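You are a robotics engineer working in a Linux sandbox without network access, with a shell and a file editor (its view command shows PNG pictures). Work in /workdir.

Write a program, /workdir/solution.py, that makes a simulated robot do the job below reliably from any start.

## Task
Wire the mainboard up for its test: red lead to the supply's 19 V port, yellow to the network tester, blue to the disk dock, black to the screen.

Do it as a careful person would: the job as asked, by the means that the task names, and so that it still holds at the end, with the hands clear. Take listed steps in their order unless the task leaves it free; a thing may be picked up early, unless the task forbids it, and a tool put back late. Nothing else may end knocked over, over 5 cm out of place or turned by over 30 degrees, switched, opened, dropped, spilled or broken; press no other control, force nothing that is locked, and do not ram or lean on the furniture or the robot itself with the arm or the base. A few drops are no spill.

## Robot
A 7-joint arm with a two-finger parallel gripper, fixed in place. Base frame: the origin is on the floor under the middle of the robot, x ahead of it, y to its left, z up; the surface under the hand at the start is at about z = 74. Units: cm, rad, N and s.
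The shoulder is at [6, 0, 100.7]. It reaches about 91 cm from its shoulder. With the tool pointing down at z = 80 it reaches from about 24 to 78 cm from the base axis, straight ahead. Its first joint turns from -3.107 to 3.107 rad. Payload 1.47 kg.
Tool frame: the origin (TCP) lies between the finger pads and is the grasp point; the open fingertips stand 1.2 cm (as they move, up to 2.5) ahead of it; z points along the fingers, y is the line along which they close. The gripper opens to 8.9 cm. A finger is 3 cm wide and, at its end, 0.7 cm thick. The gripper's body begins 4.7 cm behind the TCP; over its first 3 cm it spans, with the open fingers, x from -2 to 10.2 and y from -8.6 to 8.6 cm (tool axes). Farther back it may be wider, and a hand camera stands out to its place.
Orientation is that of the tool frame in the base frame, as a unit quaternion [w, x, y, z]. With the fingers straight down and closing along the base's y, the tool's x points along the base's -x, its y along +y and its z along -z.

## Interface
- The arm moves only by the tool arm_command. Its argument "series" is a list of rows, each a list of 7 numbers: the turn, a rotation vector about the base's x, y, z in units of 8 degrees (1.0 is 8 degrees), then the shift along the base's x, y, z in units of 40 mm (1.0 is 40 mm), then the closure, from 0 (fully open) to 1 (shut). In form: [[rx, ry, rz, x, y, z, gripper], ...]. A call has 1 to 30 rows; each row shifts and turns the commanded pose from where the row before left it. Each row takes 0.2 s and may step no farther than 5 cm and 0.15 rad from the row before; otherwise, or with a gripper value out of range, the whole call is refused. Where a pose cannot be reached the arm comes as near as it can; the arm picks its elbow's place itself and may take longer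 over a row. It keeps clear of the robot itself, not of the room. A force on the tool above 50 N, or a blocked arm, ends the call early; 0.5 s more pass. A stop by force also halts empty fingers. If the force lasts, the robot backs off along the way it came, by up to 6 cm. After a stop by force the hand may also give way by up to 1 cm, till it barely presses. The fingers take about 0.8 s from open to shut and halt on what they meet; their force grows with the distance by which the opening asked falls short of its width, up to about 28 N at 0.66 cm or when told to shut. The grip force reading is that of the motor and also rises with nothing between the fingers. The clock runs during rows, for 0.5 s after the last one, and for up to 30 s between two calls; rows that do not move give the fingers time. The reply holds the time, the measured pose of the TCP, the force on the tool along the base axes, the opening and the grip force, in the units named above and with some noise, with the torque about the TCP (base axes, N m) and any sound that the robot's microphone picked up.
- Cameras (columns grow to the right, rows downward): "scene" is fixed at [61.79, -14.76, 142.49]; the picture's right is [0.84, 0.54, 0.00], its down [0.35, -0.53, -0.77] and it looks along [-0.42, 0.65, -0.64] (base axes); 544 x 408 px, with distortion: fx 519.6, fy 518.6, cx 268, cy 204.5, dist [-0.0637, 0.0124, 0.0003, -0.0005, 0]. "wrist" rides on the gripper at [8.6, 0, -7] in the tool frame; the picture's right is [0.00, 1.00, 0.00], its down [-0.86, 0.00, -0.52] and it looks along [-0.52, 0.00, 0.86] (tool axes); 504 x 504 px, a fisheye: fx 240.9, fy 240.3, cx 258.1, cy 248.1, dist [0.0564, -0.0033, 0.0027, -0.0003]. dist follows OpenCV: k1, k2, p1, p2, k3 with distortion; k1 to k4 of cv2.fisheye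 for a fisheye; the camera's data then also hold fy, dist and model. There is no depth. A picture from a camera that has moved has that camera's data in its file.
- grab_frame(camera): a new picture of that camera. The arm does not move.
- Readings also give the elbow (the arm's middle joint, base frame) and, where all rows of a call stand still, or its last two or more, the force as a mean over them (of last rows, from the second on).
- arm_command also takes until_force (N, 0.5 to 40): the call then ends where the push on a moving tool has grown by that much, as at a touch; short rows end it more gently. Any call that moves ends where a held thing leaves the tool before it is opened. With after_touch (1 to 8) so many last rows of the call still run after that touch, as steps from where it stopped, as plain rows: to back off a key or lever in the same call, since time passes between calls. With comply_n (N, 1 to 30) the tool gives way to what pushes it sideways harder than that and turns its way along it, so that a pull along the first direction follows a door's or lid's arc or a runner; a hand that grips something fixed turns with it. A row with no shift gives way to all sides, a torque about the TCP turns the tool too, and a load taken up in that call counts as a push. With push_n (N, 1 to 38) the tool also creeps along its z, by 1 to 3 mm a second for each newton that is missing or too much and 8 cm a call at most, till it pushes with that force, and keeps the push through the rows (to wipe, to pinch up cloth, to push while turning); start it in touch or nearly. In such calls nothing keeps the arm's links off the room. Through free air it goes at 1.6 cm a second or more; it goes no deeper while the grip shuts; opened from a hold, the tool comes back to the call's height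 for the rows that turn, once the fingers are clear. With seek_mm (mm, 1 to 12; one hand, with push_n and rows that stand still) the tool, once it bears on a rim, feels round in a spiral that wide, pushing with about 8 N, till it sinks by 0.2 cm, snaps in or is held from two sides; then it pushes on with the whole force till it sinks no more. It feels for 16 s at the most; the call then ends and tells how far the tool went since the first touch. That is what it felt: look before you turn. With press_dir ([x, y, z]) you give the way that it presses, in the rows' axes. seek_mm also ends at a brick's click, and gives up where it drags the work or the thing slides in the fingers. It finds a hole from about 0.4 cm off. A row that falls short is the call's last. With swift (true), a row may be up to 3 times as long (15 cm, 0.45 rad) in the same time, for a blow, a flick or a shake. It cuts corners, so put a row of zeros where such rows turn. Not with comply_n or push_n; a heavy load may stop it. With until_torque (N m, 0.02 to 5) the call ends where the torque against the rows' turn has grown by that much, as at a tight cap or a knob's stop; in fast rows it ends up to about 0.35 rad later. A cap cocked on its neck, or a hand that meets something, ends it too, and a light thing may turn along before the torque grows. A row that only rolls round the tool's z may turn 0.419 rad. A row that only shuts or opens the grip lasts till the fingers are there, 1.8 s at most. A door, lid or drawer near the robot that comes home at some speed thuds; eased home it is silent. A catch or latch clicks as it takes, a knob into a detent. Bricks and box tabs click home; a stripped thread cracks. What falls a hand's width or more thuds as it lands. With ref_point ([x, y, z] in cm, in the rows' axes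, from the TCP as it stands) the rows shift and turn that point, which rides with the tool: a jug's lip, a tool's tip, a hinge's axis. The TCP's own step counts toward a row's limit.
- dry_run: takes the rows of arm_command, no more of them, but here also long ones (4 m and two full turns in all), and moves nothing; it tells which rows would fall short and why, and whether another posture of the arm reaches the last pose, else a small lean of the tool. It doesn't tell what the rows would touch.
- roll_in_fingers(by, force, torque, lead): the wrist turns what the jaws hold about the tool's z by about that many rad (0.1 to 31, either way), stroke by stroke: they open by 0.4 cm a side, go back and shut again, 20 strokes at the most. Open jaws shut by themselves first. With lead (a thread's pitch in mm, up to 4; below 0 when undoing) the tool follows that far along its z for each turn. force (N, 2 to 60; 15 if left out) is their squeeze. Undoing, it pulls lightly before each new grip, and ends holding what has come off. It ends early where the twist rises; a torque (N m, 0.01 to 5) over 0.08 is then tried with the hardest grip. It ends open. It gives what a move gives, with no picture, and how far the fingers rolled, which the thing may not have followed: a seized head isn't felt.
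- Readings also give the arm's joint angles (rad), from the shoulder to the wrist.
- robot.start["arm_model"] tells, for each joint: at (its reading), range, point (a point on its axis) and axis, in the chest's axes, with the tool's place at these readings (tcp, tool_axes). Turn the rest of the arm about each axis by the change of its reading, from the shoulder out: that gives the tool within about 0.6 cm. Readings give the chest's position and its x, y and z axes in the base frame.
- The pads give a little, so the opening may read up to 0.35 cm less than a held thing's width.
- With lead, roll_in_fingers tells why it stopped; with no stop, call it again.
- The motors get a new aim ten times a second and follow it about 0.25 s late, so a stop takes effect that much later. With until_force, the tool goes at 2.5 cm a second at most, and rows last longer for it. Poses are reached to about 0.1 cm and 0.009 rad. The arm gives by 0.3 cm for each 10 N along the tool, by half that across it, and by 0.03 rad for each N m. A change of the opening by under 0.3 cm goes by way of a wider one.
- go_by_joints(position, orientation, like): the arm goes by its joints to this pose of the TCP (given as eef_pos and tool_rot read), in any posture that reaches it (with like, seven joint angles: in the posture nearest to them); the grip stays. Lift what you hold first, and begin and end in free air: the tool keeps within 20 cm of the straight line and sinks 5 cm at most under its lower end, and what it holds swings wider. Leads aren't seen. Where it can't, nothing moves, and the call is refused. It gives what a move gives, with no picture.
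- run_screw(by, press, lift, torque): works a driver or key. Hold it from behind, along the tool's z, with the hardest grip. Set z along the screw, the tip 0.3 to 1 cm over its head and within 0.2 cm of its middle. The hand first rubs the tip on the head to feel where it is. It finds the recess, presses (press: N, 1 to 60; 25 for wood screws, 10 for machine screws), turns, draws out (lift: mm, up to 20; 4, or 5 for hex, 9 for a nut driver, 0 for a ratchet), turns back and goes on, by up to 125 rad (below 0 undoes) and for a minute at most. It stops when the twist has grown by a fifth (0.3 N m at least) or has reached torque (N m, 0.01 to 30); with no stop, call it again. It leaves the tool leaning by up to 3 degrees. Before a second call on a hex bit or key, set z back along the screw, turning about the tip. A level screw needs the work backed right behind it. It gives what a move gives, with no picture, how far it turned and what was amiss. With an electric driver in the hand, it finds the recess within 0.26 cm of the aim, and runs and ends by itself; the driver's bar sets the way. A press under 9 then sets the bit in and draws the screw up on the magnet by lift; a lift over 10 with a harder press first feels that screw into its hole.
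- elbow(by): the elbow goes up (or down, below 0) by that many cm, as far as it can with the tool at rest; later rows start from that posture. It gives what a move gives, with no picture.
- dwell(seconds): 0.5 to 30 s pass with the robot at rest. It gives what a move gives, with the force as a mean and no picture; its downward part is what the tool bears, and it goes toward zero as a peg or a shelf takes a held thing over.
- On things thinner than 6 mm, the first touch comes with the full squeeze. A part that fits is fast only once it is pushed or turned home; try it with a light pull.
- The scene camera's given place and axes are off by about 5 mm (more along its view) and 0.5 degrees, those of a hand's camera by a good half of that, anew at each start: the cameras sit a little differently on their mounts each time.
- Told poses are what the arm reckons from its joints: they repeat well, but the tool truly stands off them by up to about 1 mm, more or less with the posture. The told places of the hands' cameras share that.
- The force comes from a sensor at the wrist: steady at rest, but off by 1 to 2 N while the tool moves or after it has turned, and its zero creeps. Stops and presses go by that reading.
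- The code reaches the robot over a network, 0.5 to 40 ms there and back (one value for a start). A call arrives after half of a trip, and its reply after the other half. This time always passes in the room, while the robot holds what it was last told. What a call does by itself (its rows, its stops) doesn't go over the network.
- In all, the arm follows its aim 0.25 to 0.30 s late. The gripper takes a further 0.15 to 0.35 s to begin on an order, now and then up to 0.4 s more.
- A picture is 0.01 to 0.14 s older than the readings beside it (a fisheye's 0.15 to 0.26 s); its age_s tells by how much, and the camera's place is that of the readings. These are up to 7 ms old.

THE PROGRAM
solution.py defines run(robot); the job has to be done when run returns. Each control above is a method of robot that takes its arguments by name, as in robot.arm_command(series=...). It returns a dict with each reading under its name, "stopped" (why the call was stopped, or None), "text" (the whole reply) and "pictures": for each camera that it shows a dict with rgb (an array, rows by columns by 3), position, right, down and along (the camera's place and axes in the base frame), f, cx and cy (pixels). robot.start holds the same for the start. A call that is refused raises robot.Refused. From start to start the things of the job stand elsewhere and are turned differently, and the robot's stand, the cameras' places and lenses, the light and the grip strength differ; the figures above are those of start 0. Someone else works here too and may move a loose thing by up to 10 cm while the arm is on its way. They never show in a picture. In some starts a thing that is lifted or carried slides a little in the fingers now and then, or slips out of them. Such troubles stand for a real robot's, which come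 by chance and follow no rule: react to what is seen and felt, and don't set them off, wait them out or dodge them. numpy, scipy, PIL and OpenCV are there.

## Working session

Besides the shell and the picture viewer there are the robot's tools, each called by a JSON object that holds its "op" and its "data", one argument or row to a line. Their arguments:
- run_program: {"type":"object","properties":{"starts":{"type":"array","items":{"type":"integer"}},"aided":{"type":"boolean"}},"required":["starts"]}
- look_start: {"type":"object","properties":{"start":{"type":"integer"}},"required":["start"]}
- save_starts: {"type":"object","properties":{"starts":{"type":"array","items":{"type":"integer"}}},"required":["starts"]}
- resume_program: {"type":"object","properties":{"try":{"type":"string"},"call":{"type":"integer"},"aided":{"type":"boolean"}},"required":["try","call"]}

Start 0 reads:
clock: 0.0
eef_pos: [6.81, 42.94, 100.71]
tool_rot: [0.0, 0.0, 1.0, 0.0]
ft_force: [0.0, 0.0, 0.0]
moment: [0.0, 0.0, 0.0]
width: 8.88
grasp_force: 0.1
joint angles: [1.543, -0.157, 0.009, 2.096, 0.002, 1.204, -1.59]
elbow: [5.98, 0.59, 130.51]
chest position: [0.01, -0.02, 100.71]
chest axes: [[1.0, 0.0, 0.0], [0.0, 1.0, 0.0], [0.0, 0.0, 1.0]]
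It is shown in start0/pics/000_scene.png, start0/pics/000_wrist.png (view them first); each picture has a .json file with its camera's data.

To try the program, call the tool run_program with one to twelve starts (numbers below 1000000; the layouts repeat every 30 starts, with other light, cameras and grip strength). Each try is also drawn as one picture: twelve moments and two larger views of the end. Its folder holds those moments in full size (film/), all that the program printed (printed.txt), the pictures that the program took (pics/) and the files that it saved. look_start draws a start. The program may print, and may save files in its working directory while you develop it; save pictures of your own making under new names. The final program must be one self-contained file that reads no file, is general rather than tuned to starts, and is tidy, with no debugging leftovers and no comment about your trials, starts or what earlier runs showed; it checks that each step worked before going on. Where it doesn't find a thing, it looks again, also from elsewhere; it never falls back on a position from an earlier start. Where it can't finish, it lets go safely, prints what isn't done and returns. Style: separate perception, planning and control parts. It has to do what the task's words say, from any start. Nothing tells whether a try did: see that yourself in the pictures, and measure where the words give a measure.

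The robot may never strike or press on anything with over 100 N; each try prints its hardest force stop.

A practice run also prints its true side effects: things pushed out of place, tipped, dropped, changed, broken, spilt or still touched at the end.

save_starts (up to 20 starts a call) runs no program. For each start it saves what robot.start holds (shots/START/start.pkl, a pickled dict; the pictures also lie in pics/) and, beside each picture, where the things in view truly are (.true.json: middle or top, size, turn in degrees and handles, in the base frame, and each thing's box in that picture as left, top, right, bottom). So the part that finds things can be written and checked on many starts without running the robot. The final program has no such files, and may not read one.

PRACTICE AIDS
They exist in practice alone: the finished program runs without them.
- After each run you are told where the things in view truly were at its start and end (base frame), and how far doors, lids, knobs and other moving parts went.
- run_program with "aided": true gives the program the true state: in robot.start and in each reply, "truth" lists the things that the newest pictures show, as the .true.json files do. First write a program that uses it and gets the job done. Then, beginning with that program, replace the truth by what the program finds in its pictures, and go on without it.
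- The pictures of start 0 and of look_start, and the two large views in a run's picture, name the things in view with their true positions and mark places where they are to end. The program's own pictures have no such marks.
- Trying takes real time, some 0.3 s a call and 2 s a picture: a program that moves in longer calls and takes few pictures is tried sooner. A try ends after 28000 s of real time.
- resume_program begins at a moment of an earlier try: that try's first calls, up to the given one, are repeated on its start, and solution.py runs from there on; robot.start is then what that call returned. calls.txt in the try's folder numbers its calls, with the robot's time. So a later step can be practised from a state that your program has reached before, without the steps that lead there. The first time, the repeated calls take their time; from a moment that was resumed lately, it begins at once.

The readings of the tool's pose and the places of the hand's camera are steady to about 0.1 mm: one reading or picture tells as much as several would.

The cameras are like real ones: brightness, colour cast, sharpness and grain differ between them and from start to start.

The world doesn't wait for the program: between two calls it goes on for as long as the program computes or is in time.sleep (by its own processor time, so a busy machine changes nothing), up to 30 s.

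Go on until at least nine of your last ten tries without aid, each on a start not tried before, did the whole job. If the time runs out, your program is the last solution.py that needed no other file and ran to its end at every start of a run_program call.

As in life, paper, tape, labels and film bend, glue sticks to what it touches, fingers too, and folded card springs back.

```bash
cd /workdir; ls -laR . | head -50; cat start0/pics/*.json; nproc; free -g; python3 -c "import cv2, scipy, numpy; print(cv2.__version__, scipy.__version__, numpy.__version__)"; pip list 2>/dev/null
```

```text
.:
total 16
drwxr-xr-x  4 agent agent 4096 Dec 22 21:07 .
drwxr-xr-x 22 root  root  4096 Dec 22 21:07 ..
drwxr-xr-x  2 agent agent 4096 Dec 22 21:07 pics
drwxr-xr-x  3 agent agent 4096 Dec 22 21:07 start0

./pics:
total 8
drwxr-xr-x 2 agent agent 4096 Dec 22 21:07 .
drwxr-xr-x 4 agent agent 4096 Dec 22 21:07 ..

./start0:
total 12
drwxr-xr-x 3 agent agent 4096 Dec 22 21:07 .
drwxr-xr-x 4 agent agent 4096 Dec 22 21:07 ..
drwxr-xr-x 2 agent agent 4096 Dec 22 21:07 pics

./start0/pics:
total 692
drwxr-xr-x 2 agent agent   4096 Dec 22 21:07 .
drwxr-xr-x 3 agent agent   4096 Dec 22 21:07 ..
-rw-r--r-- 1 agent agent    274 Jan  1  1970 000_scene.json
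-rw-r--r-- 1 agent agent 302848 Jan  1  1970 000_scene.png
-rw-r--r-- 1 agent agent    269 Jan  1  1970 000_wrist.json
-rw-r--r-- 1 agent agent 385159 Jan  1  1970 000_wrist.png
{"position": [61.79, -14.76, 142.49], "right": [0.8389, 0.5443, 0.0], "down": [0.346, -0.5333, -0.7719], "along": [-0.4202, 0.6475, -0.6357], "f": 519.6, "cx": 268.0, "cy": 204.5, "fy": 518.6, "dist": [-0.0637, 0.0124, 0.0003, -0.0005, 0], "model": "radial", "age_s": 0.079}{"position": [-1.69, 42.93, 107.8], "right": [0.0004, 1.0, 0.0007], "down": [0.8568, -0.0008, 0.5157], "along": [0.5157, 0.0004, -0.8568], "f": 240.9, "cx": 258.1, "cy": 248.1, "fy": 240.3, "dist": [0.0564, -0.0033, 0.0027, -0.0003], "model": "fisheye", "age_s": 0.227}2
               total        used        free      shared  buff/cache   available
Mem:               3           0           3           0           0           3
Swap:              0           0           0
4.12.0 1.16.1 2.3.5
```

View /workdir/start0/pics/000_scene.png

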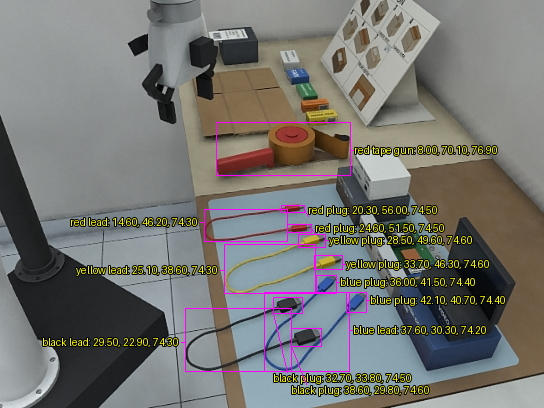

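View /workdir/start0/pics/000_wrist.png

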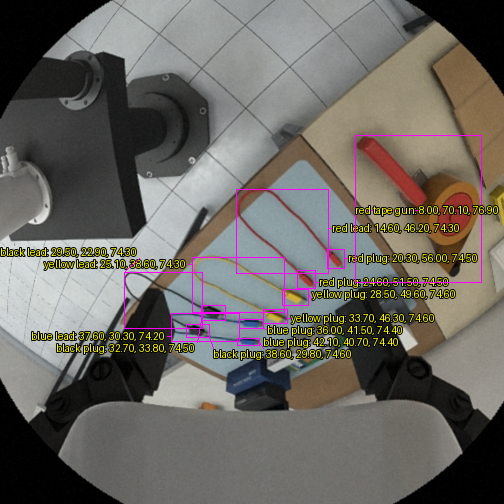

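{"op": "save_starts", "data": {
  "starts": [0,1,2,3,4,5,6,7,8,9,10,11,12,13,14,15,16,17,18,19]
}}

```text
shots/0: start.pkl, pics/000_scene.true.json, pics/000_wrist.true.json
shots/1: start.pkl, pics/000_scene.true.json, pics/000_wrist.true.json
shots/2: start.pkl, pics/000_scene.true.json, pics/000_wrist.true.json
shots/3: start.pkl, pics/000_scene.true.json, pics/000_wrist.true.json
shots/4: start.pkl, pics/000_scene.true.json, pics/000_wrist.true.json
shots/5: start.pkl, pics/000_scene.true.json, pics/000_wrist.true.json
shots/6: start.pkl, pics/000_scene.true.json, pics/000_wrist.true.json
shots/7: start.pkl, pics/000_scene.true.json, pics/000_wrist.true.json
shots/8: start.pkl, pics/000_scene.true.json, pics/000_wrist.true.json
shots/9: start.pkl, pics/000_scene.true.json, pics/000_wrist.true.json
shots/10: start.pkl, pics/000_scene.true.json, pics/000_wrist.true.json
shots/11: start.pkl, pics/000_scene.true.json, pics/000_wrist.true.json
shots/12: start.pkl, pics/000_scene.true.json, pics/000_wrist.true.json
shots/13: start.pkl, pics/000_scene.true.json, pics/000_wrist.true.json
shots/14: start.pkl, pics/000_scene.true.json, pics/000_wrist.true.json
shots/15: start.pkl, pics/000_scene.true.json, pics/000_wrist.true.json
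shots/16: start.pkl, pics/000_scene.true.json, pics/000_wrist.true.json
shots/17: start.pkl, pics/000_scene.true.json, pics/000_wrist.true.json
shots/18: start.pkl, pics/000_scene.true.json, pics/000_wrist.true.json
shots/19: start.pkl, pics/000_scene.true.json, pics/000_wrist.true.json
```

{"op": "look_start", "data": {
  "start": 1
}}

```text
clock: 0.0
eef_pos: [26.15, 39.38, 103.92]
tool_rot: [-0.001, 0.001, 1.0, 0.0]
ft_force: [0.0, 0.0, 0.0]
moment: [0.0, 0.0, 0.0]
width: 8.88
grasp_force: 0.0
joint angles: [1.07, -0.124, 0.026, 1.969, 0.005, 1.297, -2.046]
elbow: [6.61, 1.5, 130.41]
chest position: [-0.01, -0.01, 100.7]
chest axes: [[1.0, 0.0, 0.0], [0.0, 1.0, 0.0], [0.0, 0.0, 1.0]]
pictures: runs/002_start1/pics/000_scene.png, runs/002_start1/pics/000_wrist.png
```

```bash
cd /workdir; ls shots/0 shots/0/pics; cat shots/0/pics/000_scene.true.json; echo; python3 -c "
import pickle
d=pickle.load(open('shots/0/start.pkl','rb'))
for k,v in d.items():
    if k!='pictures': print(k,repr(v))
    else:
        for c,p in v.items(): print(c,{a:(b if a!='rgb' else b.shape) for a,b in p.items()})
"
```

```text
shots/0:
pics
start.pkl

shots/0/pics:
000_scene.json
000_scene.png
000_scene.true.json
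000_wrist.json
000_wrist.png
000_wrist.true.json
{"time_s": 0.0, "things": [{"name": "red lead", "centre": [14.6, 46.2, 74.3], "corners": [[8.5, 43.4, 74.2], [11.8, 39.9, 74.2], [22.9, 49.9, 74.5], [18.6, 54.4, 74.5]], "top_z": 74.6, "box": [204, 209, 287, 241]}, {"name": "red plug", "centre": [20.3, 56.0, 74.5], "size": [1.1, 1.1, 5.0], "yaw": -46.0, "tilt": 90, "foot_top_z": [74.0, 75.1], "box": [281, 205, 304, 212]}, {"name": "red plug", "centre": [24.6, 51.5, 74.5], "size": [1.1, 1.1, 5.0], "yaw": -46.0, "tilt": 90, "foot_top_z": [74.0, 75.1], "box": [287, 224, 311, 232]}, {"name": "yellow lead", "centre": [25.1, 38.6, 74.3], "corners": [[20.1, 34.0, 74.2], [23.5, 31.7, 74.2], [32.4, 44.2, 74.6], [27.2, 47.6, 74.6]], "top_z": 74.7, "box": [224, 244, 315, 293]}, {"name": "yellow plug", "centre": [28.5, 49.6, 74.6], "size": [1.4, 1.3, 5.3], "yaw": -33.0, "tilt": 90, "foot_top_z": [74.0, 75.3], "box": [298, 234, 325, 247]}, {"name": "yellow plug", "centre": [33.7, 46.3, 74.6], "size": [1.4, 1.3, 5.3], "yaw": -33.0, "tilt": 90, "foot_top_z": [74.0, 75.3], "box": [314, 255, 342, 269]}, {"name": "blue lead", "centre": [37.6, 30.3, 74.2], "corners": [[35.0, 23.8, 74.2], [39.1, 23.4, 74.2], [41.8, 38.5, 74.4], [35.7, 39.3, 74.4]], "top_z": 74.5, "box": [264, 292, 349, 371]}, {"name": "blue plug", "centre": [36.0, 41.5, 74.4], "size": [1.6, 0.9, 4.9], "yaw": -8.0, "tilt": 90, "foot_top_z": [74.0, 74.9], "box": [316, 275, 336, 293]}, {"name": "blue plug", "centre": [42.1, 40.7, 74.4], "size": [1.6, 0.9, 4.9], "yaw": -8.0, "tilt": 90, "foot_top_z": [74.0, 74.9], "box": [346, 292, 366, 312]}, {"name": "black lead", "centre": [29.5, 22.9, 74.3], "corners": [[23.9, 18.7, 73.8], [27.6, 16.6, 73.9], [37.3, 28.0, 74.7], [31.5, 31.9, 74.5]], "top_z": 74.8, "box": [185, 308, 291, 371]},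 {"name": "black plug", "centre": [32.7, 33.8, 74.5], "size": [2.0, 1.1, 4.9], "yaw": -33.0, "tilt": 90, "foot_top_z": [74.0, 75.1], "box": [273, 297, 302, 313]}, {"name": "black plug", "centre": [38.6, 29.8, 74.6], "size": [2.0, 1.1, 4.9], "yaw": -35.0, "tilt": 88, "foot_top_z": [74.0, 75.2], "box": [291, 328, 321, 346]}, {"name": "red tape gun", "centre": [8.0, 70.1, 76.9], "size": [30.7, 12.5, 5.8], "yaw": 55.0, "tilt": 0, "foot_top_z": [74.0, 79.8], "handles": [[4.0, 61.4, 76.9]], "box": [216, 122, 350, 175]}]}
stopped None
text 'clock: 0.0\neef_pos: [6.81, 42.94, 100.71]\ntool_rot: [0.0, 0.0, 1.0, 0.0]\nft_force: [0.0, 0.0, 0.0]\nmoment: [0.0, 0.0, 0.0]\nwidth: 8.88\ngrasp_force: 0.1\njoint angles: [1.543, -0.157, 0.009, 2.096, 0.002, 1.204, -1.59]\nelbow: [5.98, 0.59, 130.51]\nchest position: [0.01, -0.02, 100.71]\nchest axes: [[1.0, 0.0, 0.0], [0.0, 1.0, 0.0], [0.0, 0.0, 1.0]]'
clock 0.0
eef_pos [6.81, 42.94, 100.71]
tool_rot [0.0, 0.0, 1.0, 0.0]
ft_force [0.0, 0.0, 0.0]
moment [0.0, 0.0, 0.0]
width 8.88
grasp_force 0.1
joint angles [1.543, -0.157, 0.009, 2.096, 0.002, 1.204, -1.59]
elbow [5.98, 0.59, 130.51]
chest position [0.01, -0.02, 100.71]
chest axes [[1.0, 0.0, 0.0], [0.0, 1.0, 0.0], [0.0, 0.0, 1.0]]
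scene {'position': array([ 61.79, -14.76, 142.49]), 'right': array([0.8389, 0.5443, 0.    ]), 'down': array([ 0.346 , -0.5333, -0.7719]), 'along': array([-0.4202,  0.6475, -0.6357]), 'f': 519.6, 'cx': 268.0, 'cy': 204.5, 'fy': 518.6, 'dist': array([-0.0637,  0.0124,  0.0003, -0.0005,  0.    ]), 'model': 'radial', 'age_s': 0.079, 'rgb': (408, 544, 3)}
wrist {'position': array([ -1.69,  42.93, 107.8 ]), 'right': array([4.e-04, 1.e+00, 7.e-04]), 'down': array([ 8.568e-01, -8.000e-04,  5.157e-01]), 'along': array([ 5.157e-01,  4.000e-04, -8.568e-01]), 'f': 240.9, 'cx': 258.1, 'cy': 248.1, 'fy': 240.3, 'dist': array([ 0.0564, -0.0033,  0.0027, -0.0003]), 'model': 'fisheye', 'age_s': 0.227, 'rgb': (504, 504, 3)}
arm_model {'at': [1.54305, -0.15743, 0.0082, 2.09562, 0.00122, 1.20358, -1.59052], 'range': [[-3.05433, 3.05433], [-2.02458, 2.05949], [-3.05433, 3.05433], [-0.05236, 3.15905], [-3.05433, 3.05433], [-1.65806, 3.10669], [-3.05433, 3.05433]], 'point': [[6.0, 0.0, 0.0], [6.0, 0.0, 0.0], [5.87, -4.59, 28.94], [5.97, 0.59, 29.76], [6.66, 35.33, 24.7], [6.66, 35.33, 24.7], [6.82, 42.93, 14.99]], 'axis': [[0.0, 0.0, 1.0], [-0.9996, 0.0277, 0.0], [-0.0043, -0.1568, 0.9876], [-0.9998, 0.0196, -0.0013], [0.0188, 0.9331, -0.3591], [-0.9998, 0.02, -0.0002], [0.0002, -0.0002, -1.0]], 'slides': [False, False, False, False, False, False, False], 'tcp': [6.82, 42.93, 0.01], 'tool_axes': [[-1.0, 0.0004, -0.0002], [0.0004, 1.0, -0.0002], [0.0002, -0.0002, -1.0]]}
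```

```bash
cd /workdir; mkdir -p dev v; cat > dev/mont.py <<'E'
import pickle,cv2,numpy as np
ims=[]
for s in range(20):
    d=pickle.load(open(f'shots/{s}/start.pkl','rb'))
    im=d['pictures']['scene']['rgb'][:,:,::-1].copy()
    cv2.putText(im,str(s),(5,20),0,0.7,(0,0,255),2)
    ims.append(im)
    print(s,d['eef_pos'],d['tool_rot'],d['pictures']['scene']['position'],d.get('chest position'), im.shape, d['pictures']['wrist']['rgb'].shape,d['pictures']['wrist']['f'])
for k in range(2):
    cv2.imwrite(f'v/m{k}.png',np.vstack([np.hstack(ims[k*9+i*3:k*9+i*3+3]) for i in range(3)]))
E
python3 dev/mont.py
```

```text
0 [6.81, 42.94, 100.71] [0.0, 0.0, 1.0, 0.0] [ 61.79 -14.76 142.49] [0.01, -0.02, 100.71] (408, 544, 3) (504, 504, 3) 240.9
1 [26.15, 39.38, 103.92] [-0.001, 0.001, 1.0, 0.0] [ 51.53  -6.51 155.08] [-0.01, -0.01, 100.7] (408, 544, 3) (504, 504, 3) 240.9
2 [22.37, 43.34, 107.0] [0.0, 0.0, 1.0, -0.001] [-33.87  76.13 104.98] [0.01, -0.01, 100.69] (408, 544, 3) (504, 504, 3) 240.9
3 [21.96, 32.78, 102.29] [0.0, 0.001, 1.0, 0.001] [ 67.61 -17.74 149.77] [-0.02, -0.01, 100.7] (408, 544, 3) (504, 504, 3) 240.9
4 [43.22, 19.65, 102.92] [0.001, 0.0, 1.0, 0.0] [  0.95  45.82 165.27] [-0.0, 0.01, 100.71] (408, 544, 3) (504, 504, 3) 240.9
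5 [37.72, 10.45, 110.33] [-0.001, 0.0, 1.0, 0.0] [-39.26  64.36 111.6 ] [0.01, -0.02, 100.69] (408, 544, 3) (504, 504, 3) 240.9
6 [38.95, 3.51, 108.21] [0.0, 0.0, 1.0, 0.0] [-30.91  53.72 133.75] [-0.0, -0.0, 100.7] (408, 544, 3) (504, 504, 3) 240.9
7 [19.35, 29.92, 108.81] [-0.001, 0.001, 1.0, 0.0] [ 79.2  -19.27 136.07] [0.01, -0.0, 100.71] (408, 544, 3) (504, 504, 3) 240.9
8 [40.61, 22.62, 108.19] [0.0, 0.0, 1.0, 0.0] [ 73.88  -1.48 146.38] [-0.01, 0.01, 100.68] (408, 544, 3) (504, 504, 3) 240.9
9 [5.8, 39.67, 107.8] [-0.004, 0.001, 1.0, 0.001] [ 60.17  -4.23 158.32] [-0.01, -0.02, 100.69] (408, 544, 3) (504, 504, 3) 240.9
10 [27.94, 39.86, 105.54] [0.0, 0.0, 1.0, -0.001] [ 44.65   5.21 167.74] [0.01, 0.01, 100.71] (408, 544, 3) (504, 504, 3) 240.9
11 [31.38, 36.08, 108.56] [0.0, 0.0, 1.0, 0.0] [-32.63  46.98 139.74] [0.01, 0.01, 100.72] (408, 544, 3) (504, 504, 3) 240.9
12 [16.39, 42.9, 109.52] [0.0, 0.0, 1.0, 0.0] [-22.36  65.71 135.58] [0.0, 0.01, 100.68] (408, 544, 3) (504, 504, 3) 240.9
13 [10.37, 35.2, 108.81] [0.0, 0.0, 1.0, 0.0] [-35.37  89.   119.59] [-0.01, -0.01, 100.7] (408, 544, 3) (504, 504, 3) 240.9
14 [1.38, 43.97, 105.63] [0.0, 0.0, 1.0, 0.0] [ 66.82 -12.69 140.91] [-0.02, 0.01, 100.69] (408, 544, 3) (504, 504, 3) 240.9
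15 [0.77, 50.75, 104.81] [0.0, 0.0, 1.0, 0.001] [-18.72  74.53 149.75] [0.0, 0.0, 100.71] (408, 544, 3) (504, 504, 3) 240.9
16 [20.8, 32.23, 109.97] [0.0, 0.0, 1.0, 0.0] [ 5.0450e+01 -3.0000e-02  1.6714e+02] [0.01, 0.01, 100.7] (408, 544, 3) (504, 504, 3) 240.9
17 [39.65, 34.42, 107.45] [0.0, 0.0, 1.0, 0.0] [ 46.3  -26.89 142.2 ] [-0.0, -0.01, 100.69] (408, 544, 3) (504, 504, 3) 240.9
18 [46.14, 21.01, 104.97] [0.0, 0.001, 1.0, 0.0] [ 45.83 -43.44 134.69] [-0.01, 0.0, 100.69] (408, 544, 3) (504, 504, 3) 240.9
19 [39.59, 23.91, 106.58] [0.0, 0.0, 1.0, 0.0] [-23.48  68.64 150.43] [-0.01, 0.0, 100.69] (408, 544, 3) (504, 504, 3) 240.9
```

View /workdir/v/m0.png

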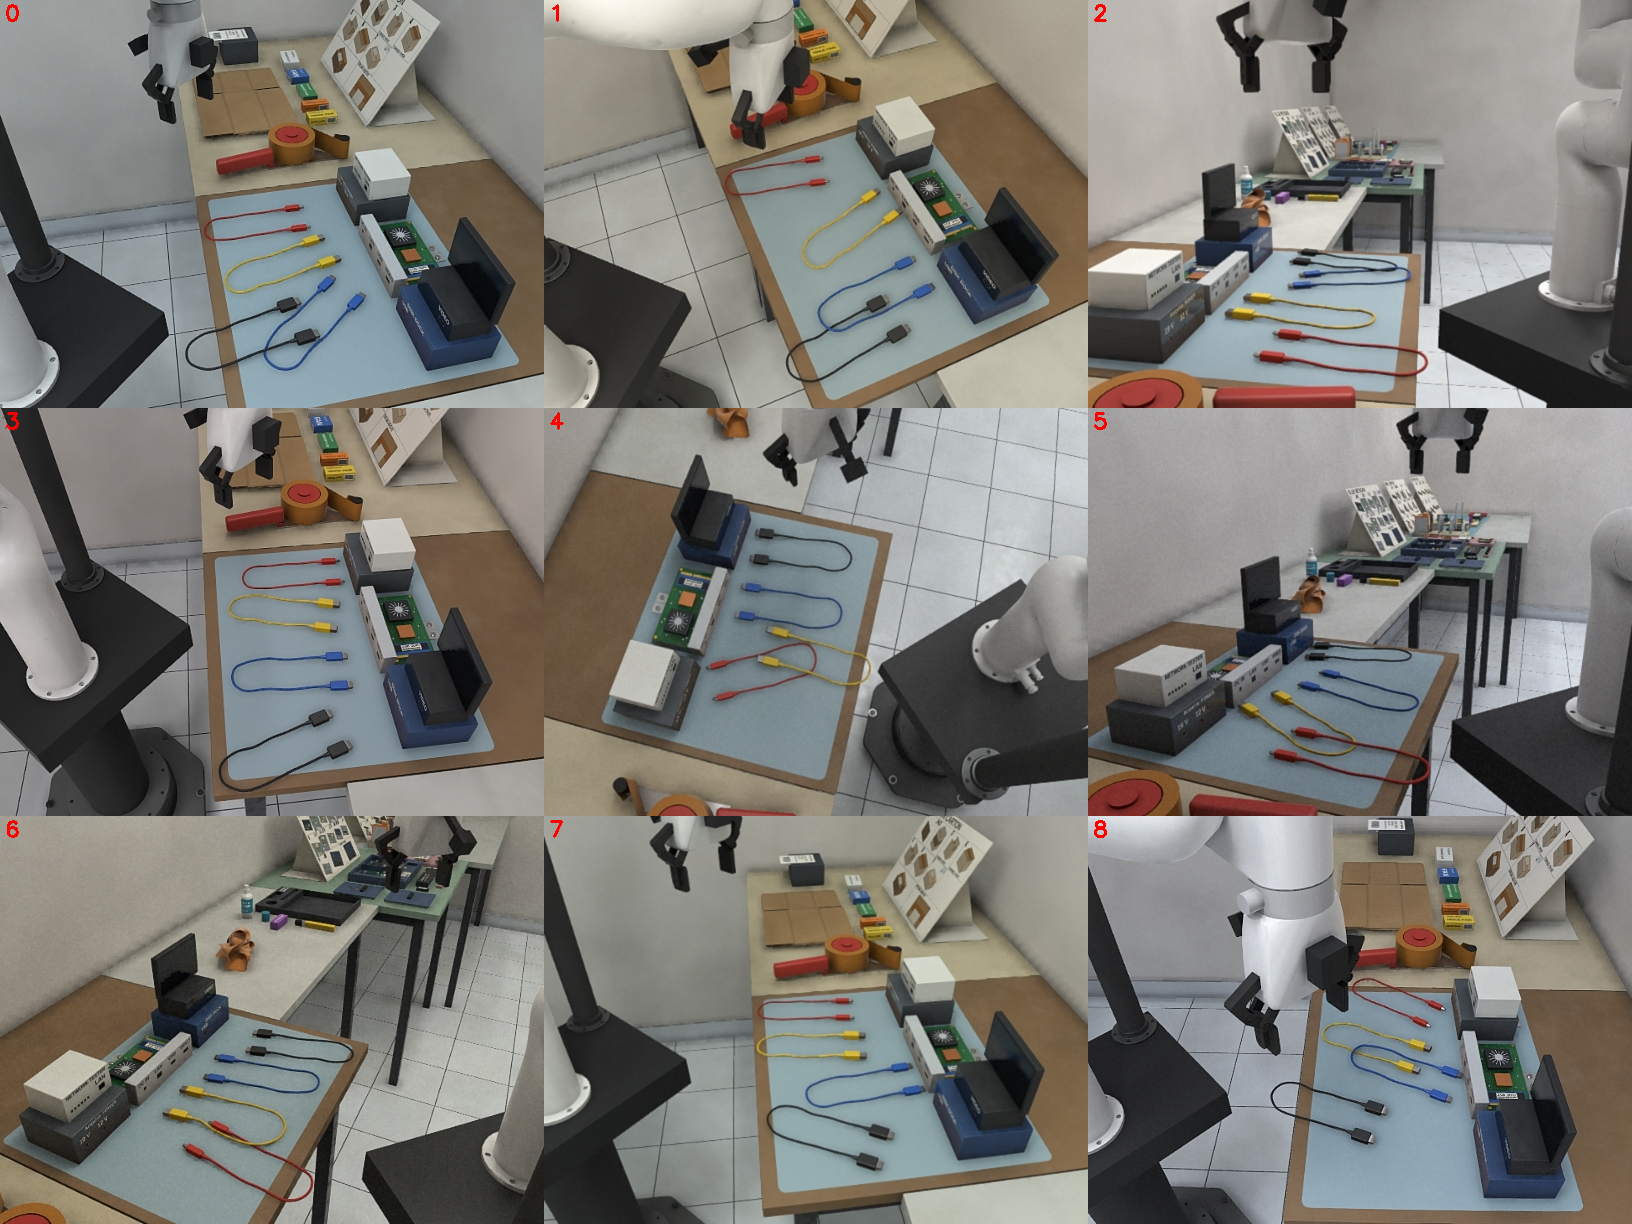

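View /workdir/v/m1.png

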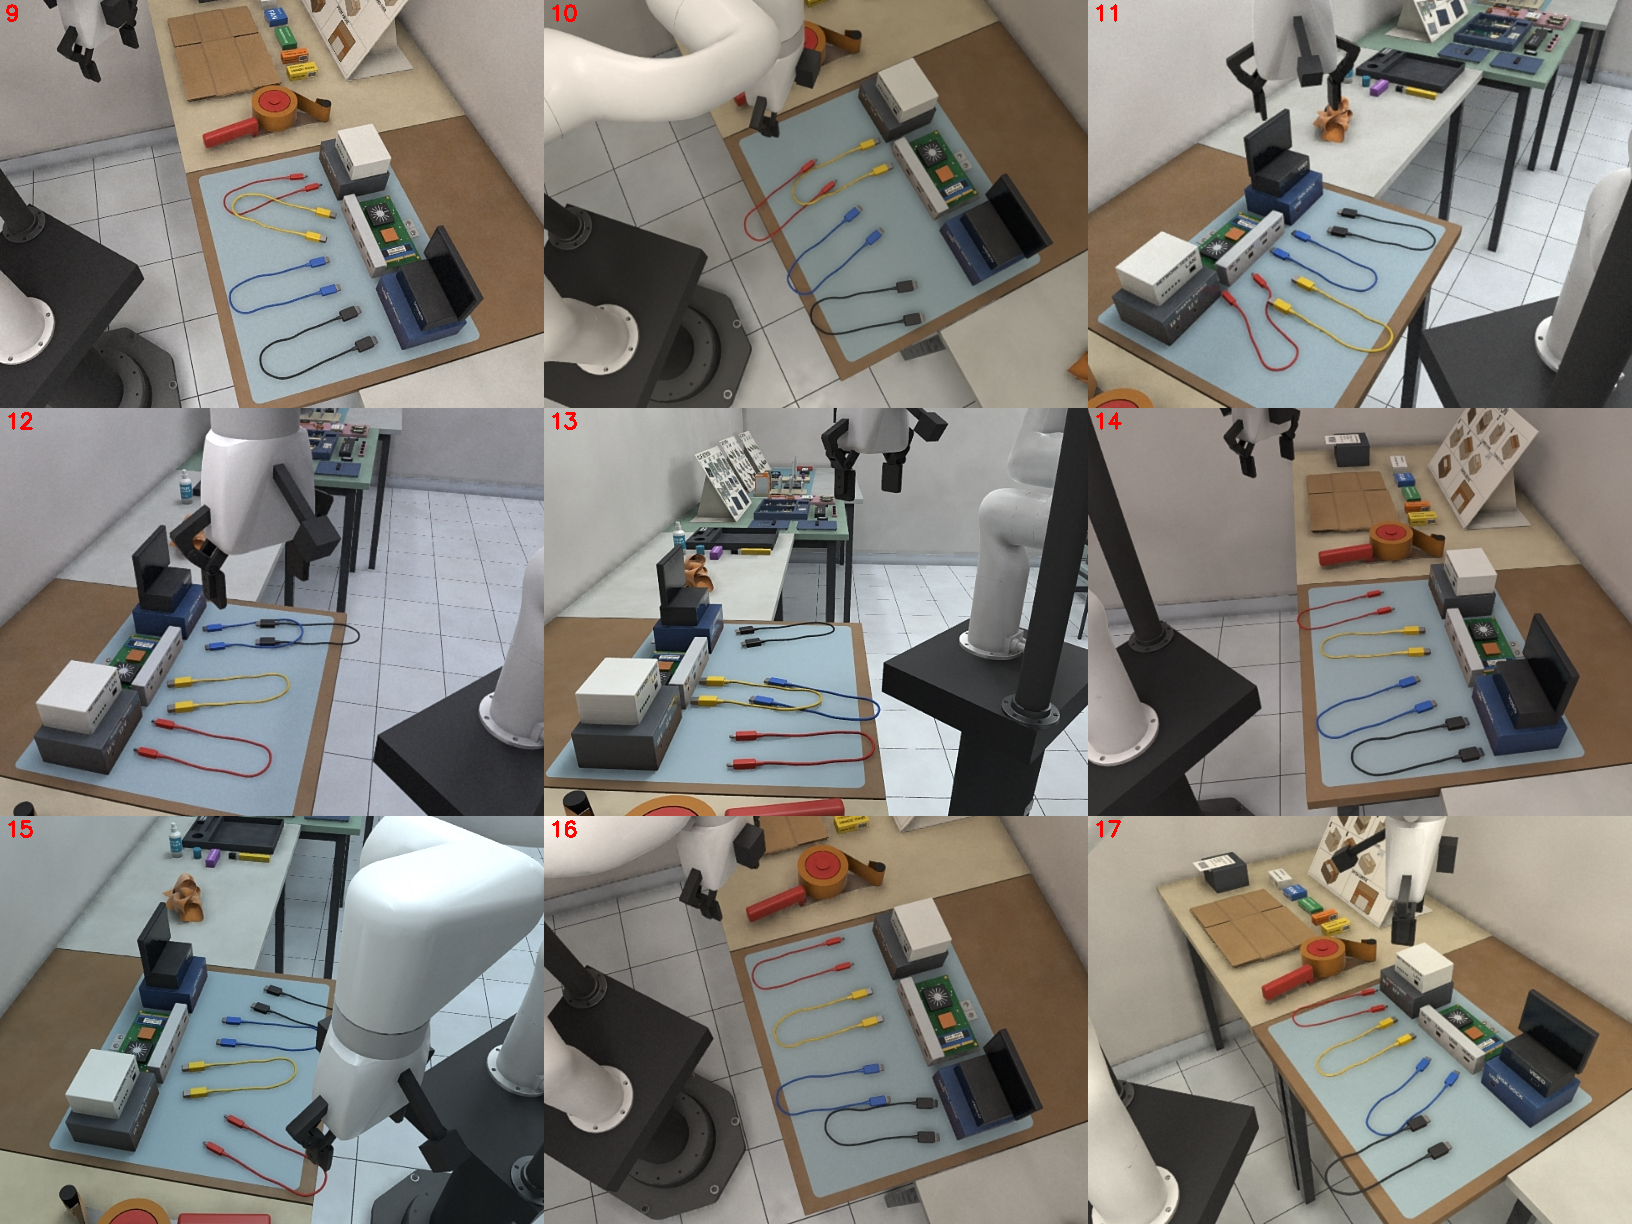

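```bash
cd /workdir; cat > dev/tr.py <<'E'
import json,pickle,cv2,numpy as np
names={}
for s in range(20):
    for c in ('scene','wrist'):
        t=json.load(open(f'shots/{s}/pics/000_{c}.true.json'))
        for th in t['things']:
            names.setdefault(th['name'],set()).add(s)
print(names)
for s in range(20):
    t=json.load(open(f'shots/{s}/pics/000_scene.true.json'))
    print(s,[ (th['name'][:3],th['centre'][2],th['yaw'],th['tilt'],th['size']) for th in t['things'] if 'plug' in th['name']][::2])
ims=[]
for s in range(9):
    d=pickle.load(open(f'shots/{s}/start.pkl','rb'))
    im=d['pictures']['wrist']['rgb'][:,:,::-1].copy()
    ims.append(im)
cv2.imwrite(f'v/m0.png',np.vstack([np.hstack(ims[i*3:i*3+3]) for i in range(2)]))
E
python3 dev/tr.py
```

```text
{'red lead': {0, 1, 2, 3, 4, 5, 6, 7, 8, 9, 10, 11, 12, 13, 14, 15, 16, 17, 18, 19}, 'red plug': {0, 1, 2, 3, 4, 5, 6, 7, 8, 9, 10, 11, 12, 13, 14, 15, 16, 17, 18, 19}, 'yellow lead': {0, 1, 2, 3, 4, 5, 6, 7, 8, 9, 10, 11, 12, 13, 14, 15, 16, 17, 18, 19}, 'yellow plug': {0, 1, 2, 3, 4, 5, 6, 7, 8, 9, 10, 11, 12, 13, 14, 15, 16, 17, 18, 19}, 'blue lead': {0, 1, 2, 3, 4, 5, 6, 7, 8, 9, 10, 11, 12, 13, 14, 15, 16, 17, 18, 19}, 'blue plug': {0, 1, 2, 3, 4, 5, 6, 7, 8, 9, 10, 11, 12, 13, 14, 15, 16, 17, 18, 19}, 'black lead': {0, 1, 2, 3, 4, 5, 6, 7, 8, 9, 10, 11, 12, 13, 14, 15, 16, 17, 18, 19}, 'black plug': {0, 1, 2, 3, 4, 5, 6, 7, 8, 9, 10, 11, 12, 13, 14, 15, 16, 17, 18, 19}, 'red tape gun': {0, 1, 2, 3, 9, 10, 12, 14, 15, 16}, 'brown carton right bottom flap': {15}, 'brown carton back bottom flap': {15}, 'brown carton back wall': {15}}
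0 [('red', 74.5, -46.0, 90, [1.1, 1.1, 5.0]), ('yel', 74.6, -33.0, 90, [1.4, 1.3, 5.3]), ('blu', 74.4, -8.0, 90, [1.6, 0.9, 4.9]), ('bla', 74.5, -33.0, 90, [2.0, 1.1, 4.9])]
1 [('red', 74.5, -58.0, 90, [1.1, 1.1, 5.0]), ('yel', 74.6, -29.0, 90, [1.4, 1.3, 5.3]), ('blu', 74.4, -41.0, 90, [1.6, 0.9, 4.9]), ('bla', 74.5, -40.0, 90, [2.0, 1.1, 4.9])]
2 [('red', 74.5, -51.0, 90, [1.1, 1.1, 5.0]), ('yel', 74.6, -50.0, 90, [1.4, 1.3, 5.3]), ('blu', 74.4, -27.0, 90, [1.6, 0.9, 4.9]), ('bla', 74.5, -56.0, 90, [2.0, 1.1, 4.9])]
3 [('red', 74.5, -47.0, 90, [1.1, 1.1, 5.0]), ('yel', 74.6, -61.0, 90, [1.4, 1.3, 5.3]), ('blu', 74.4, -49.0, 90, [1.6, 0.9, 4.9]), ('bla', 74.5, -27.0, 90, [2.0, 1.1, 4.9])]
4 [('red', 74.5, -16.0, 90, [1.1, 1.1, 5.0]), ('yel', 74.7, -46.0, 88, [1.4, 1.3, 5.3]), ('blu', 74.4, -40.0, 90, [1.6, 0.9, 4.9]), ('bla', 74.5, -39.0, 90, [2.0, 1.1, 4.9])]
5 [('red', 74.5, -47.0, 90, [1.1, 1.1, 5.0]), ('yel', 74.6, -73.0, 90, [1.4, 1.3, 5.3]), ('blu', 74.4, -58.0, 90, [1.6, 0.9, 4.9]), ('bla', 74.5, -31.0, 90, [2.0, 1.1, 4.9])]
6 [('red', 74.5, -53.0, 90, [1.1, 1.1, 5.0]), ('yel', 74.6, -38.0, 90, [1.4, 1.3, 5.3]), ('blu', 74.4, -33.0, 90, [1.6, 0.9, 4.9]), ('bla', 74.5, -30.0, 90, [2.0, 1.1, 4.9])]
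7 [('red', 74.5, -54.0, 90, [1.1, 1.1, 5.0]), ('yel', 74.6, -55.0, 90, [1.4, 1.3, 5.3]), ('blu', 74.4, -40.0, 90, [1.6, 0.9, 4.9]), ('bla', 74.5, -75.0, 90, [2.0, 1.1, 4.9])]
8 [('red', 74.5, -79.0, 90, [1.1, 1.1, 5.0]), ('yel', 74.6, -69.0, 90, [1.4, 1.3, 5.3]), ('blu', 74.4, -70.0, 90, [1.6, 0.9, 4.9]), ('bla', 74.5, -66.0, 90, [2.0, 1.1, 4.9])]
9 [('red', 74.5, -55.0, 90, [1.1, 1.1, 5.0]), ('yel', 74.6, -78.0, 90, [1.4, 1.3, 5.3]), ('blu', 74.4, -45.0, 90, [1.6, 0.9, 4.9]), ('bla', 74.5, -38.0, 90, [2.0, 1.1, 4.9])]
10 [('red', 74.5, -31.0, 90, [1.1, 1.1, 5.0]), ('yel', 74.6, -49.0, 90, [1.4, 1.3, 5.3]), ('blu', 74.4, -30.0, 90, [1.6, 0.9, 4.9]), ('bla', 74.5, -62.0, 90, [2.0, 1.1, 4.9])]
11 [('red', 74.5, -64.0, 90, [1.1, 1.1, 5.0]), ('yel', 74.6, -50.0, 90, [1.4, 1.3, 5.3]), ('blu', 74.4, -51.0, 90, [1.6, 0.9, 4.9]), ('bla', 74.5, -34.0, 90, [2.0, 1.1, 4.9])]
12 [('red', 74.5, -48.0, 90, [1.1, 1.1, 5.0]), ('yel', 74.6, -23.0, 90, [1.4, 1.3, 5.3]), ('blu', 74.4, -22.0, 90, [1.6, 0.9, 4.9]), ('bla', 74.5, -32.0, 90, [2.0, 1.1, 4.9])]
13 [('red', 74.5, -38.0, 90, [1.1, 1.1, 5.0]), ('yel', 74.6, -44.0, 90, [1.4, 1.3, 5.3]), ('blu', 74.4, -61.0, 90, [1.6, 0.9, 4.9]), ('bla', 74.5, -24.0, 90, [2.0, 1.1, 4.9])]
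14 [('red', 74.5, -33.0, 90, [1.1, 1.1, 5.0]), ('yel', 74.6, -49.0, 90, [1.4, 1.3, 5.3]), ('blu', 74.4, -30.0, 90, [1.6, 0.9, 4.9]), ('bla', 74.5, -39.0, 90, [2.0, 1.1, 4.9])]
15 [('red', 74.5, -65.0, 90, [1.1, 1.1, 5.0]), ('yel', 74.6, -26.0, 90, [1.4, 1.3, 5.3]), ('blu', 74.4, -41.0, 90, [1.6, 0.9, 4.9]), ('bla', 74.5, -61.0, 90, [2.0, 1.1, 4.9])]
16 [('red', 74.5, -45.0, 90, [1.1, 1.1, 5.0]), ('yel', 74.6, -45.0, 90, [1.4, 1.3, 5.3]), ('blu', 74.4, -54.0, 90, [1.6, 0.9, 4.9]), ('bla', 74.5, -64.0, 90, [2.0, 1.1, 4.9])]
17 [('red', 74.5, -58.0, 90, [1.1, 1.1, 5.0]), ('yel', 74.6, -44.0, 90, [1.4, 1.3, 5.3]), ('blu', 74.4, -23.0, 90, [1.6, 0.9, 4.9]), ('bla', 74.5, -49.0, 90, [2.0, 1.1, 4.9])]
18 [('red', 74.5, -25.0, 90, [1.1, 1.1, 5.0]), ('yel', 74.6, -39.0, 90, [1.4, 1.3, 5.3]), ('blu', 74.4, -36.0, 90, [1.6, 0.9, 4.9]), ('bla', 74.5, -77.0, 90, [2.0, 1.1, 4.9])]
19 [('red', 74.5, -53.0, 90, [1.1, 1.1, 5.0]), ('yel', 74.6, -18.0, 90, [1.4, 1.3, 5.3]), ('blu', 74.4, -37.0, 90, [1.6, 0.9, 4.9]), ('bla', 74.5, -56.0, 90, [2.0, 1.1, 4.9])]
```

View /workdir/v/m0.png

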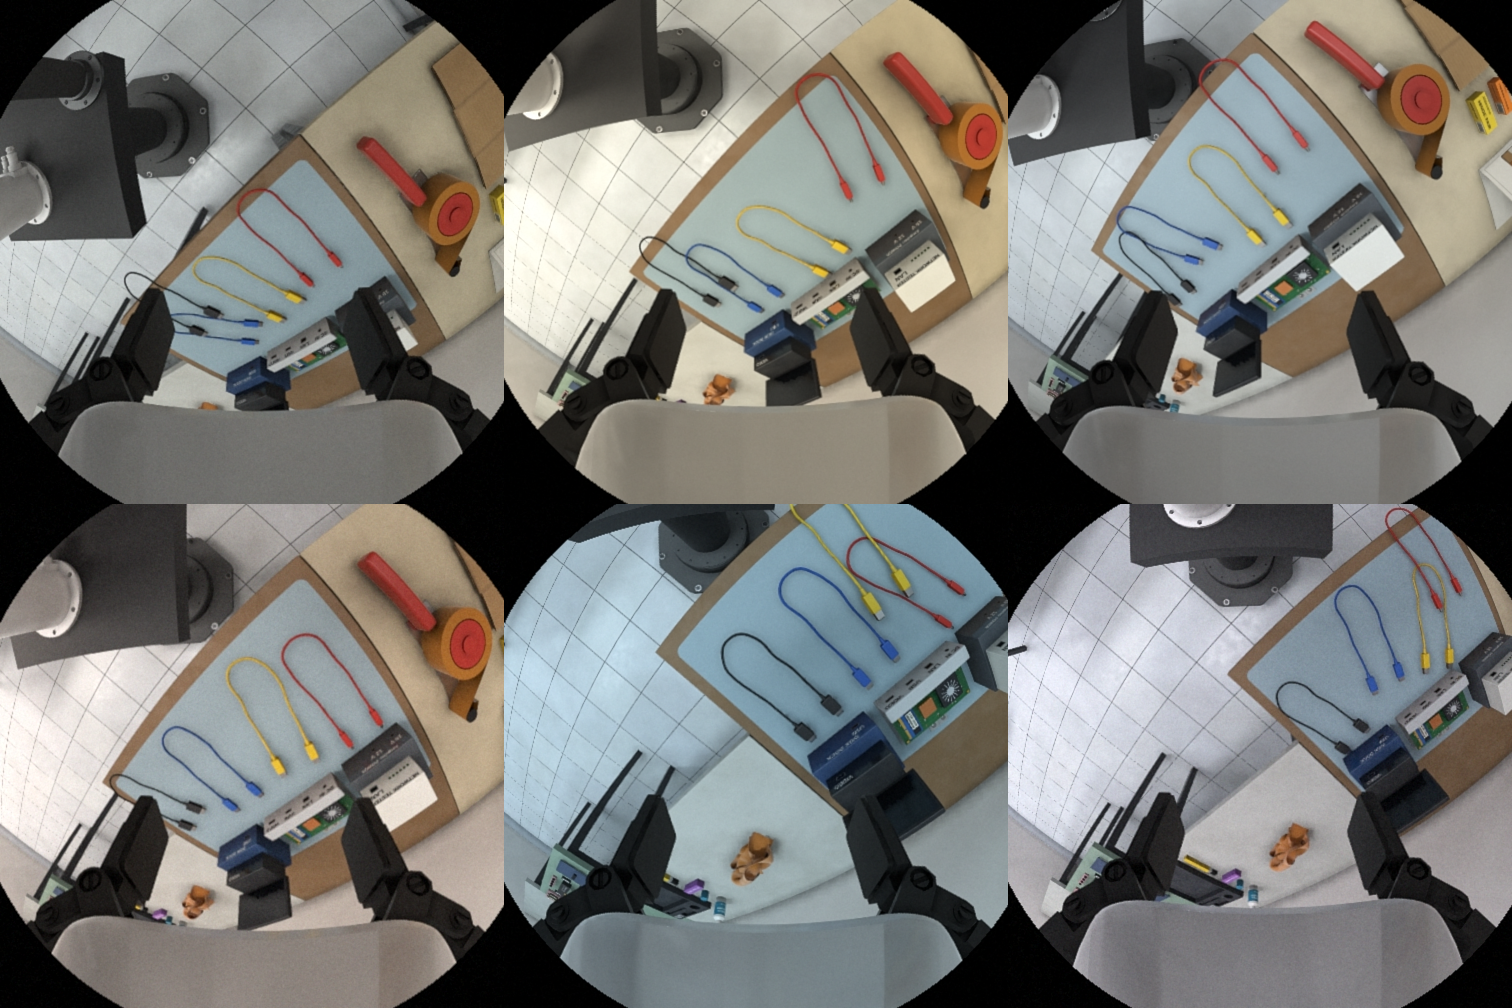

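```bash
cd /workdir; cat > dev/cam.py <<'E'
import numpy as np, cv2, pickle, json
from scipy.spatial.transform import Rotation as Rot
class Cam:
    def __init__(s,p):
        s.rgb=p.get('rgb'); s.pos=np.array(p['position'],float)
        R=np.array([p['right'],p['down'],p['along']],float).T
        u,_,vt=np.linalg.svd(R); s.R=u@vt
        s.fx=p['f']; s.fy=p.get('fy',p['f']); s.cx=p['cx']; s.cy=p['cy']; s.d=np.array(p.get('dist',[0]*5),float); s.fish=p.get('model')=='fisheye'
    def project(s,P):
        P=np.asarray(P,float); q=(P-s.pos)@s.R
        x,y,z=q[...,0],q[...,1],q[...,2]
        if s.fish:
            r=np.hypot(x,y)+1e-12; t=np.arctan2(r,z); t2=t*t; k=s.d
            td=t*(1+t2*(k[0]+t2*(k[1]+t2*(k[2]+t2*k[3]))))
            a,b=x/r*td,y/r*td
        else:
            z=np.maximum(z,1e-3); x=x/z;y=y/z;r2=x*x+y*y;k=s.d
            g=1+r2*(k[0]+r2*(k[1]+r2*k[4]))
            a=x*g+2*k[2]*x*y+k[3]*(r2+2*x*x); b=y*g+k[2]*(r2+2*y*y)+2*k[3]*x*y
        return np.stack([a*s.fx+s.cx,b*s.fy+s.cy],-1)
    def ray(s,uv):
        uv=np.asarray(uv,float); a=(uv[...,0]-s.cx)/s.fx; b=(uv[...,1]-s.cy)/s.fy; k=s.d
        if s.fish:
            td=np.hypot(a,b)+1e-12; t=td.copy()
            for _ in range(12):
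                t2=t*t; t=td/(1+t2*(k[0]+t2*(k[1]+t2*(k[2]+t2*k[3]))))
            v=np.stack([a/td*np.sin(t),b/td*np.sin(t),np.cos(t)],-1)
        else:
            x,y=a.copy(),b.copy()
            for _ in range(12):
                r2=x*x+y*y; g=1+r2*(k[0]+r2*(k[1]+r2*k[4]))
                x=(a-2*k[2]*x*y-k[3]*(r2+2*x*x))/g; y=(b-k[2]*(r2+2*y*y)-2*k[3]*x*y)/g
            v=np.stack([x,y,np.ones_like(x)],-1); v/=np.linalg.norm(v,axis=-1,keepdims=True)
        return v@s.R.T
    def onz(s,uv,z):
        r=s.ray(uv); return s.pos+r*((z-s.pos[2])/r[...,2])[...,None]
    def rect(s,o,eu,ev,w,h,interp=cv2.INTER_CUBIC):
        j,i=np.meshgrid(np.arange(w),np.arange(h))
        P=np.asarray(o)+j[...,None]*np.asarray(eu)+i[...,None]*np.asarray(ev)
        uv=s.project(P).astype(np.float32)
        return cv2.remap(s.rgb,uv[...,0],uv[...,1],interp)
def tri(cams,uvs):
    A=np.zeros((3,3));b=np.zeros(3)
    for c,uv in zip(cams,uvs):
        r=c.ray(uv);M=np.eye(3)-np.outer(r,r);A+=M;b+=M@c.pos
    return np.linalg.solve(A,b)
E
cat > dev/o.py <<'E'
import sys; sys.path.insert(0,'dev')
from cam import *
ims=[]
for s in (0,1,3,4,8,9):
    d=pickle.load(open(f'shots/{s}/start.pkl','rb'))
    c=Cam(d['pictures']['scene'])
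    im=c.rect([-5,85,74],[1/6,0,0],[0,-1/6,0],540,540)[:,:,::-1].copy()
    for x in range(0,90,10):
        for y in range(0,90,10):
            cv2.circle(im,((x+5)*6,(85-y)*6),2,(0,0,255),-1)
    ims.append(im)
cv2.imwrite('v/a.png',np.vstack([np.hstack(ims[:3]),np.hstack(ims[3:])]))
E
python3 dev/o.py
```

```text
(no output)
```

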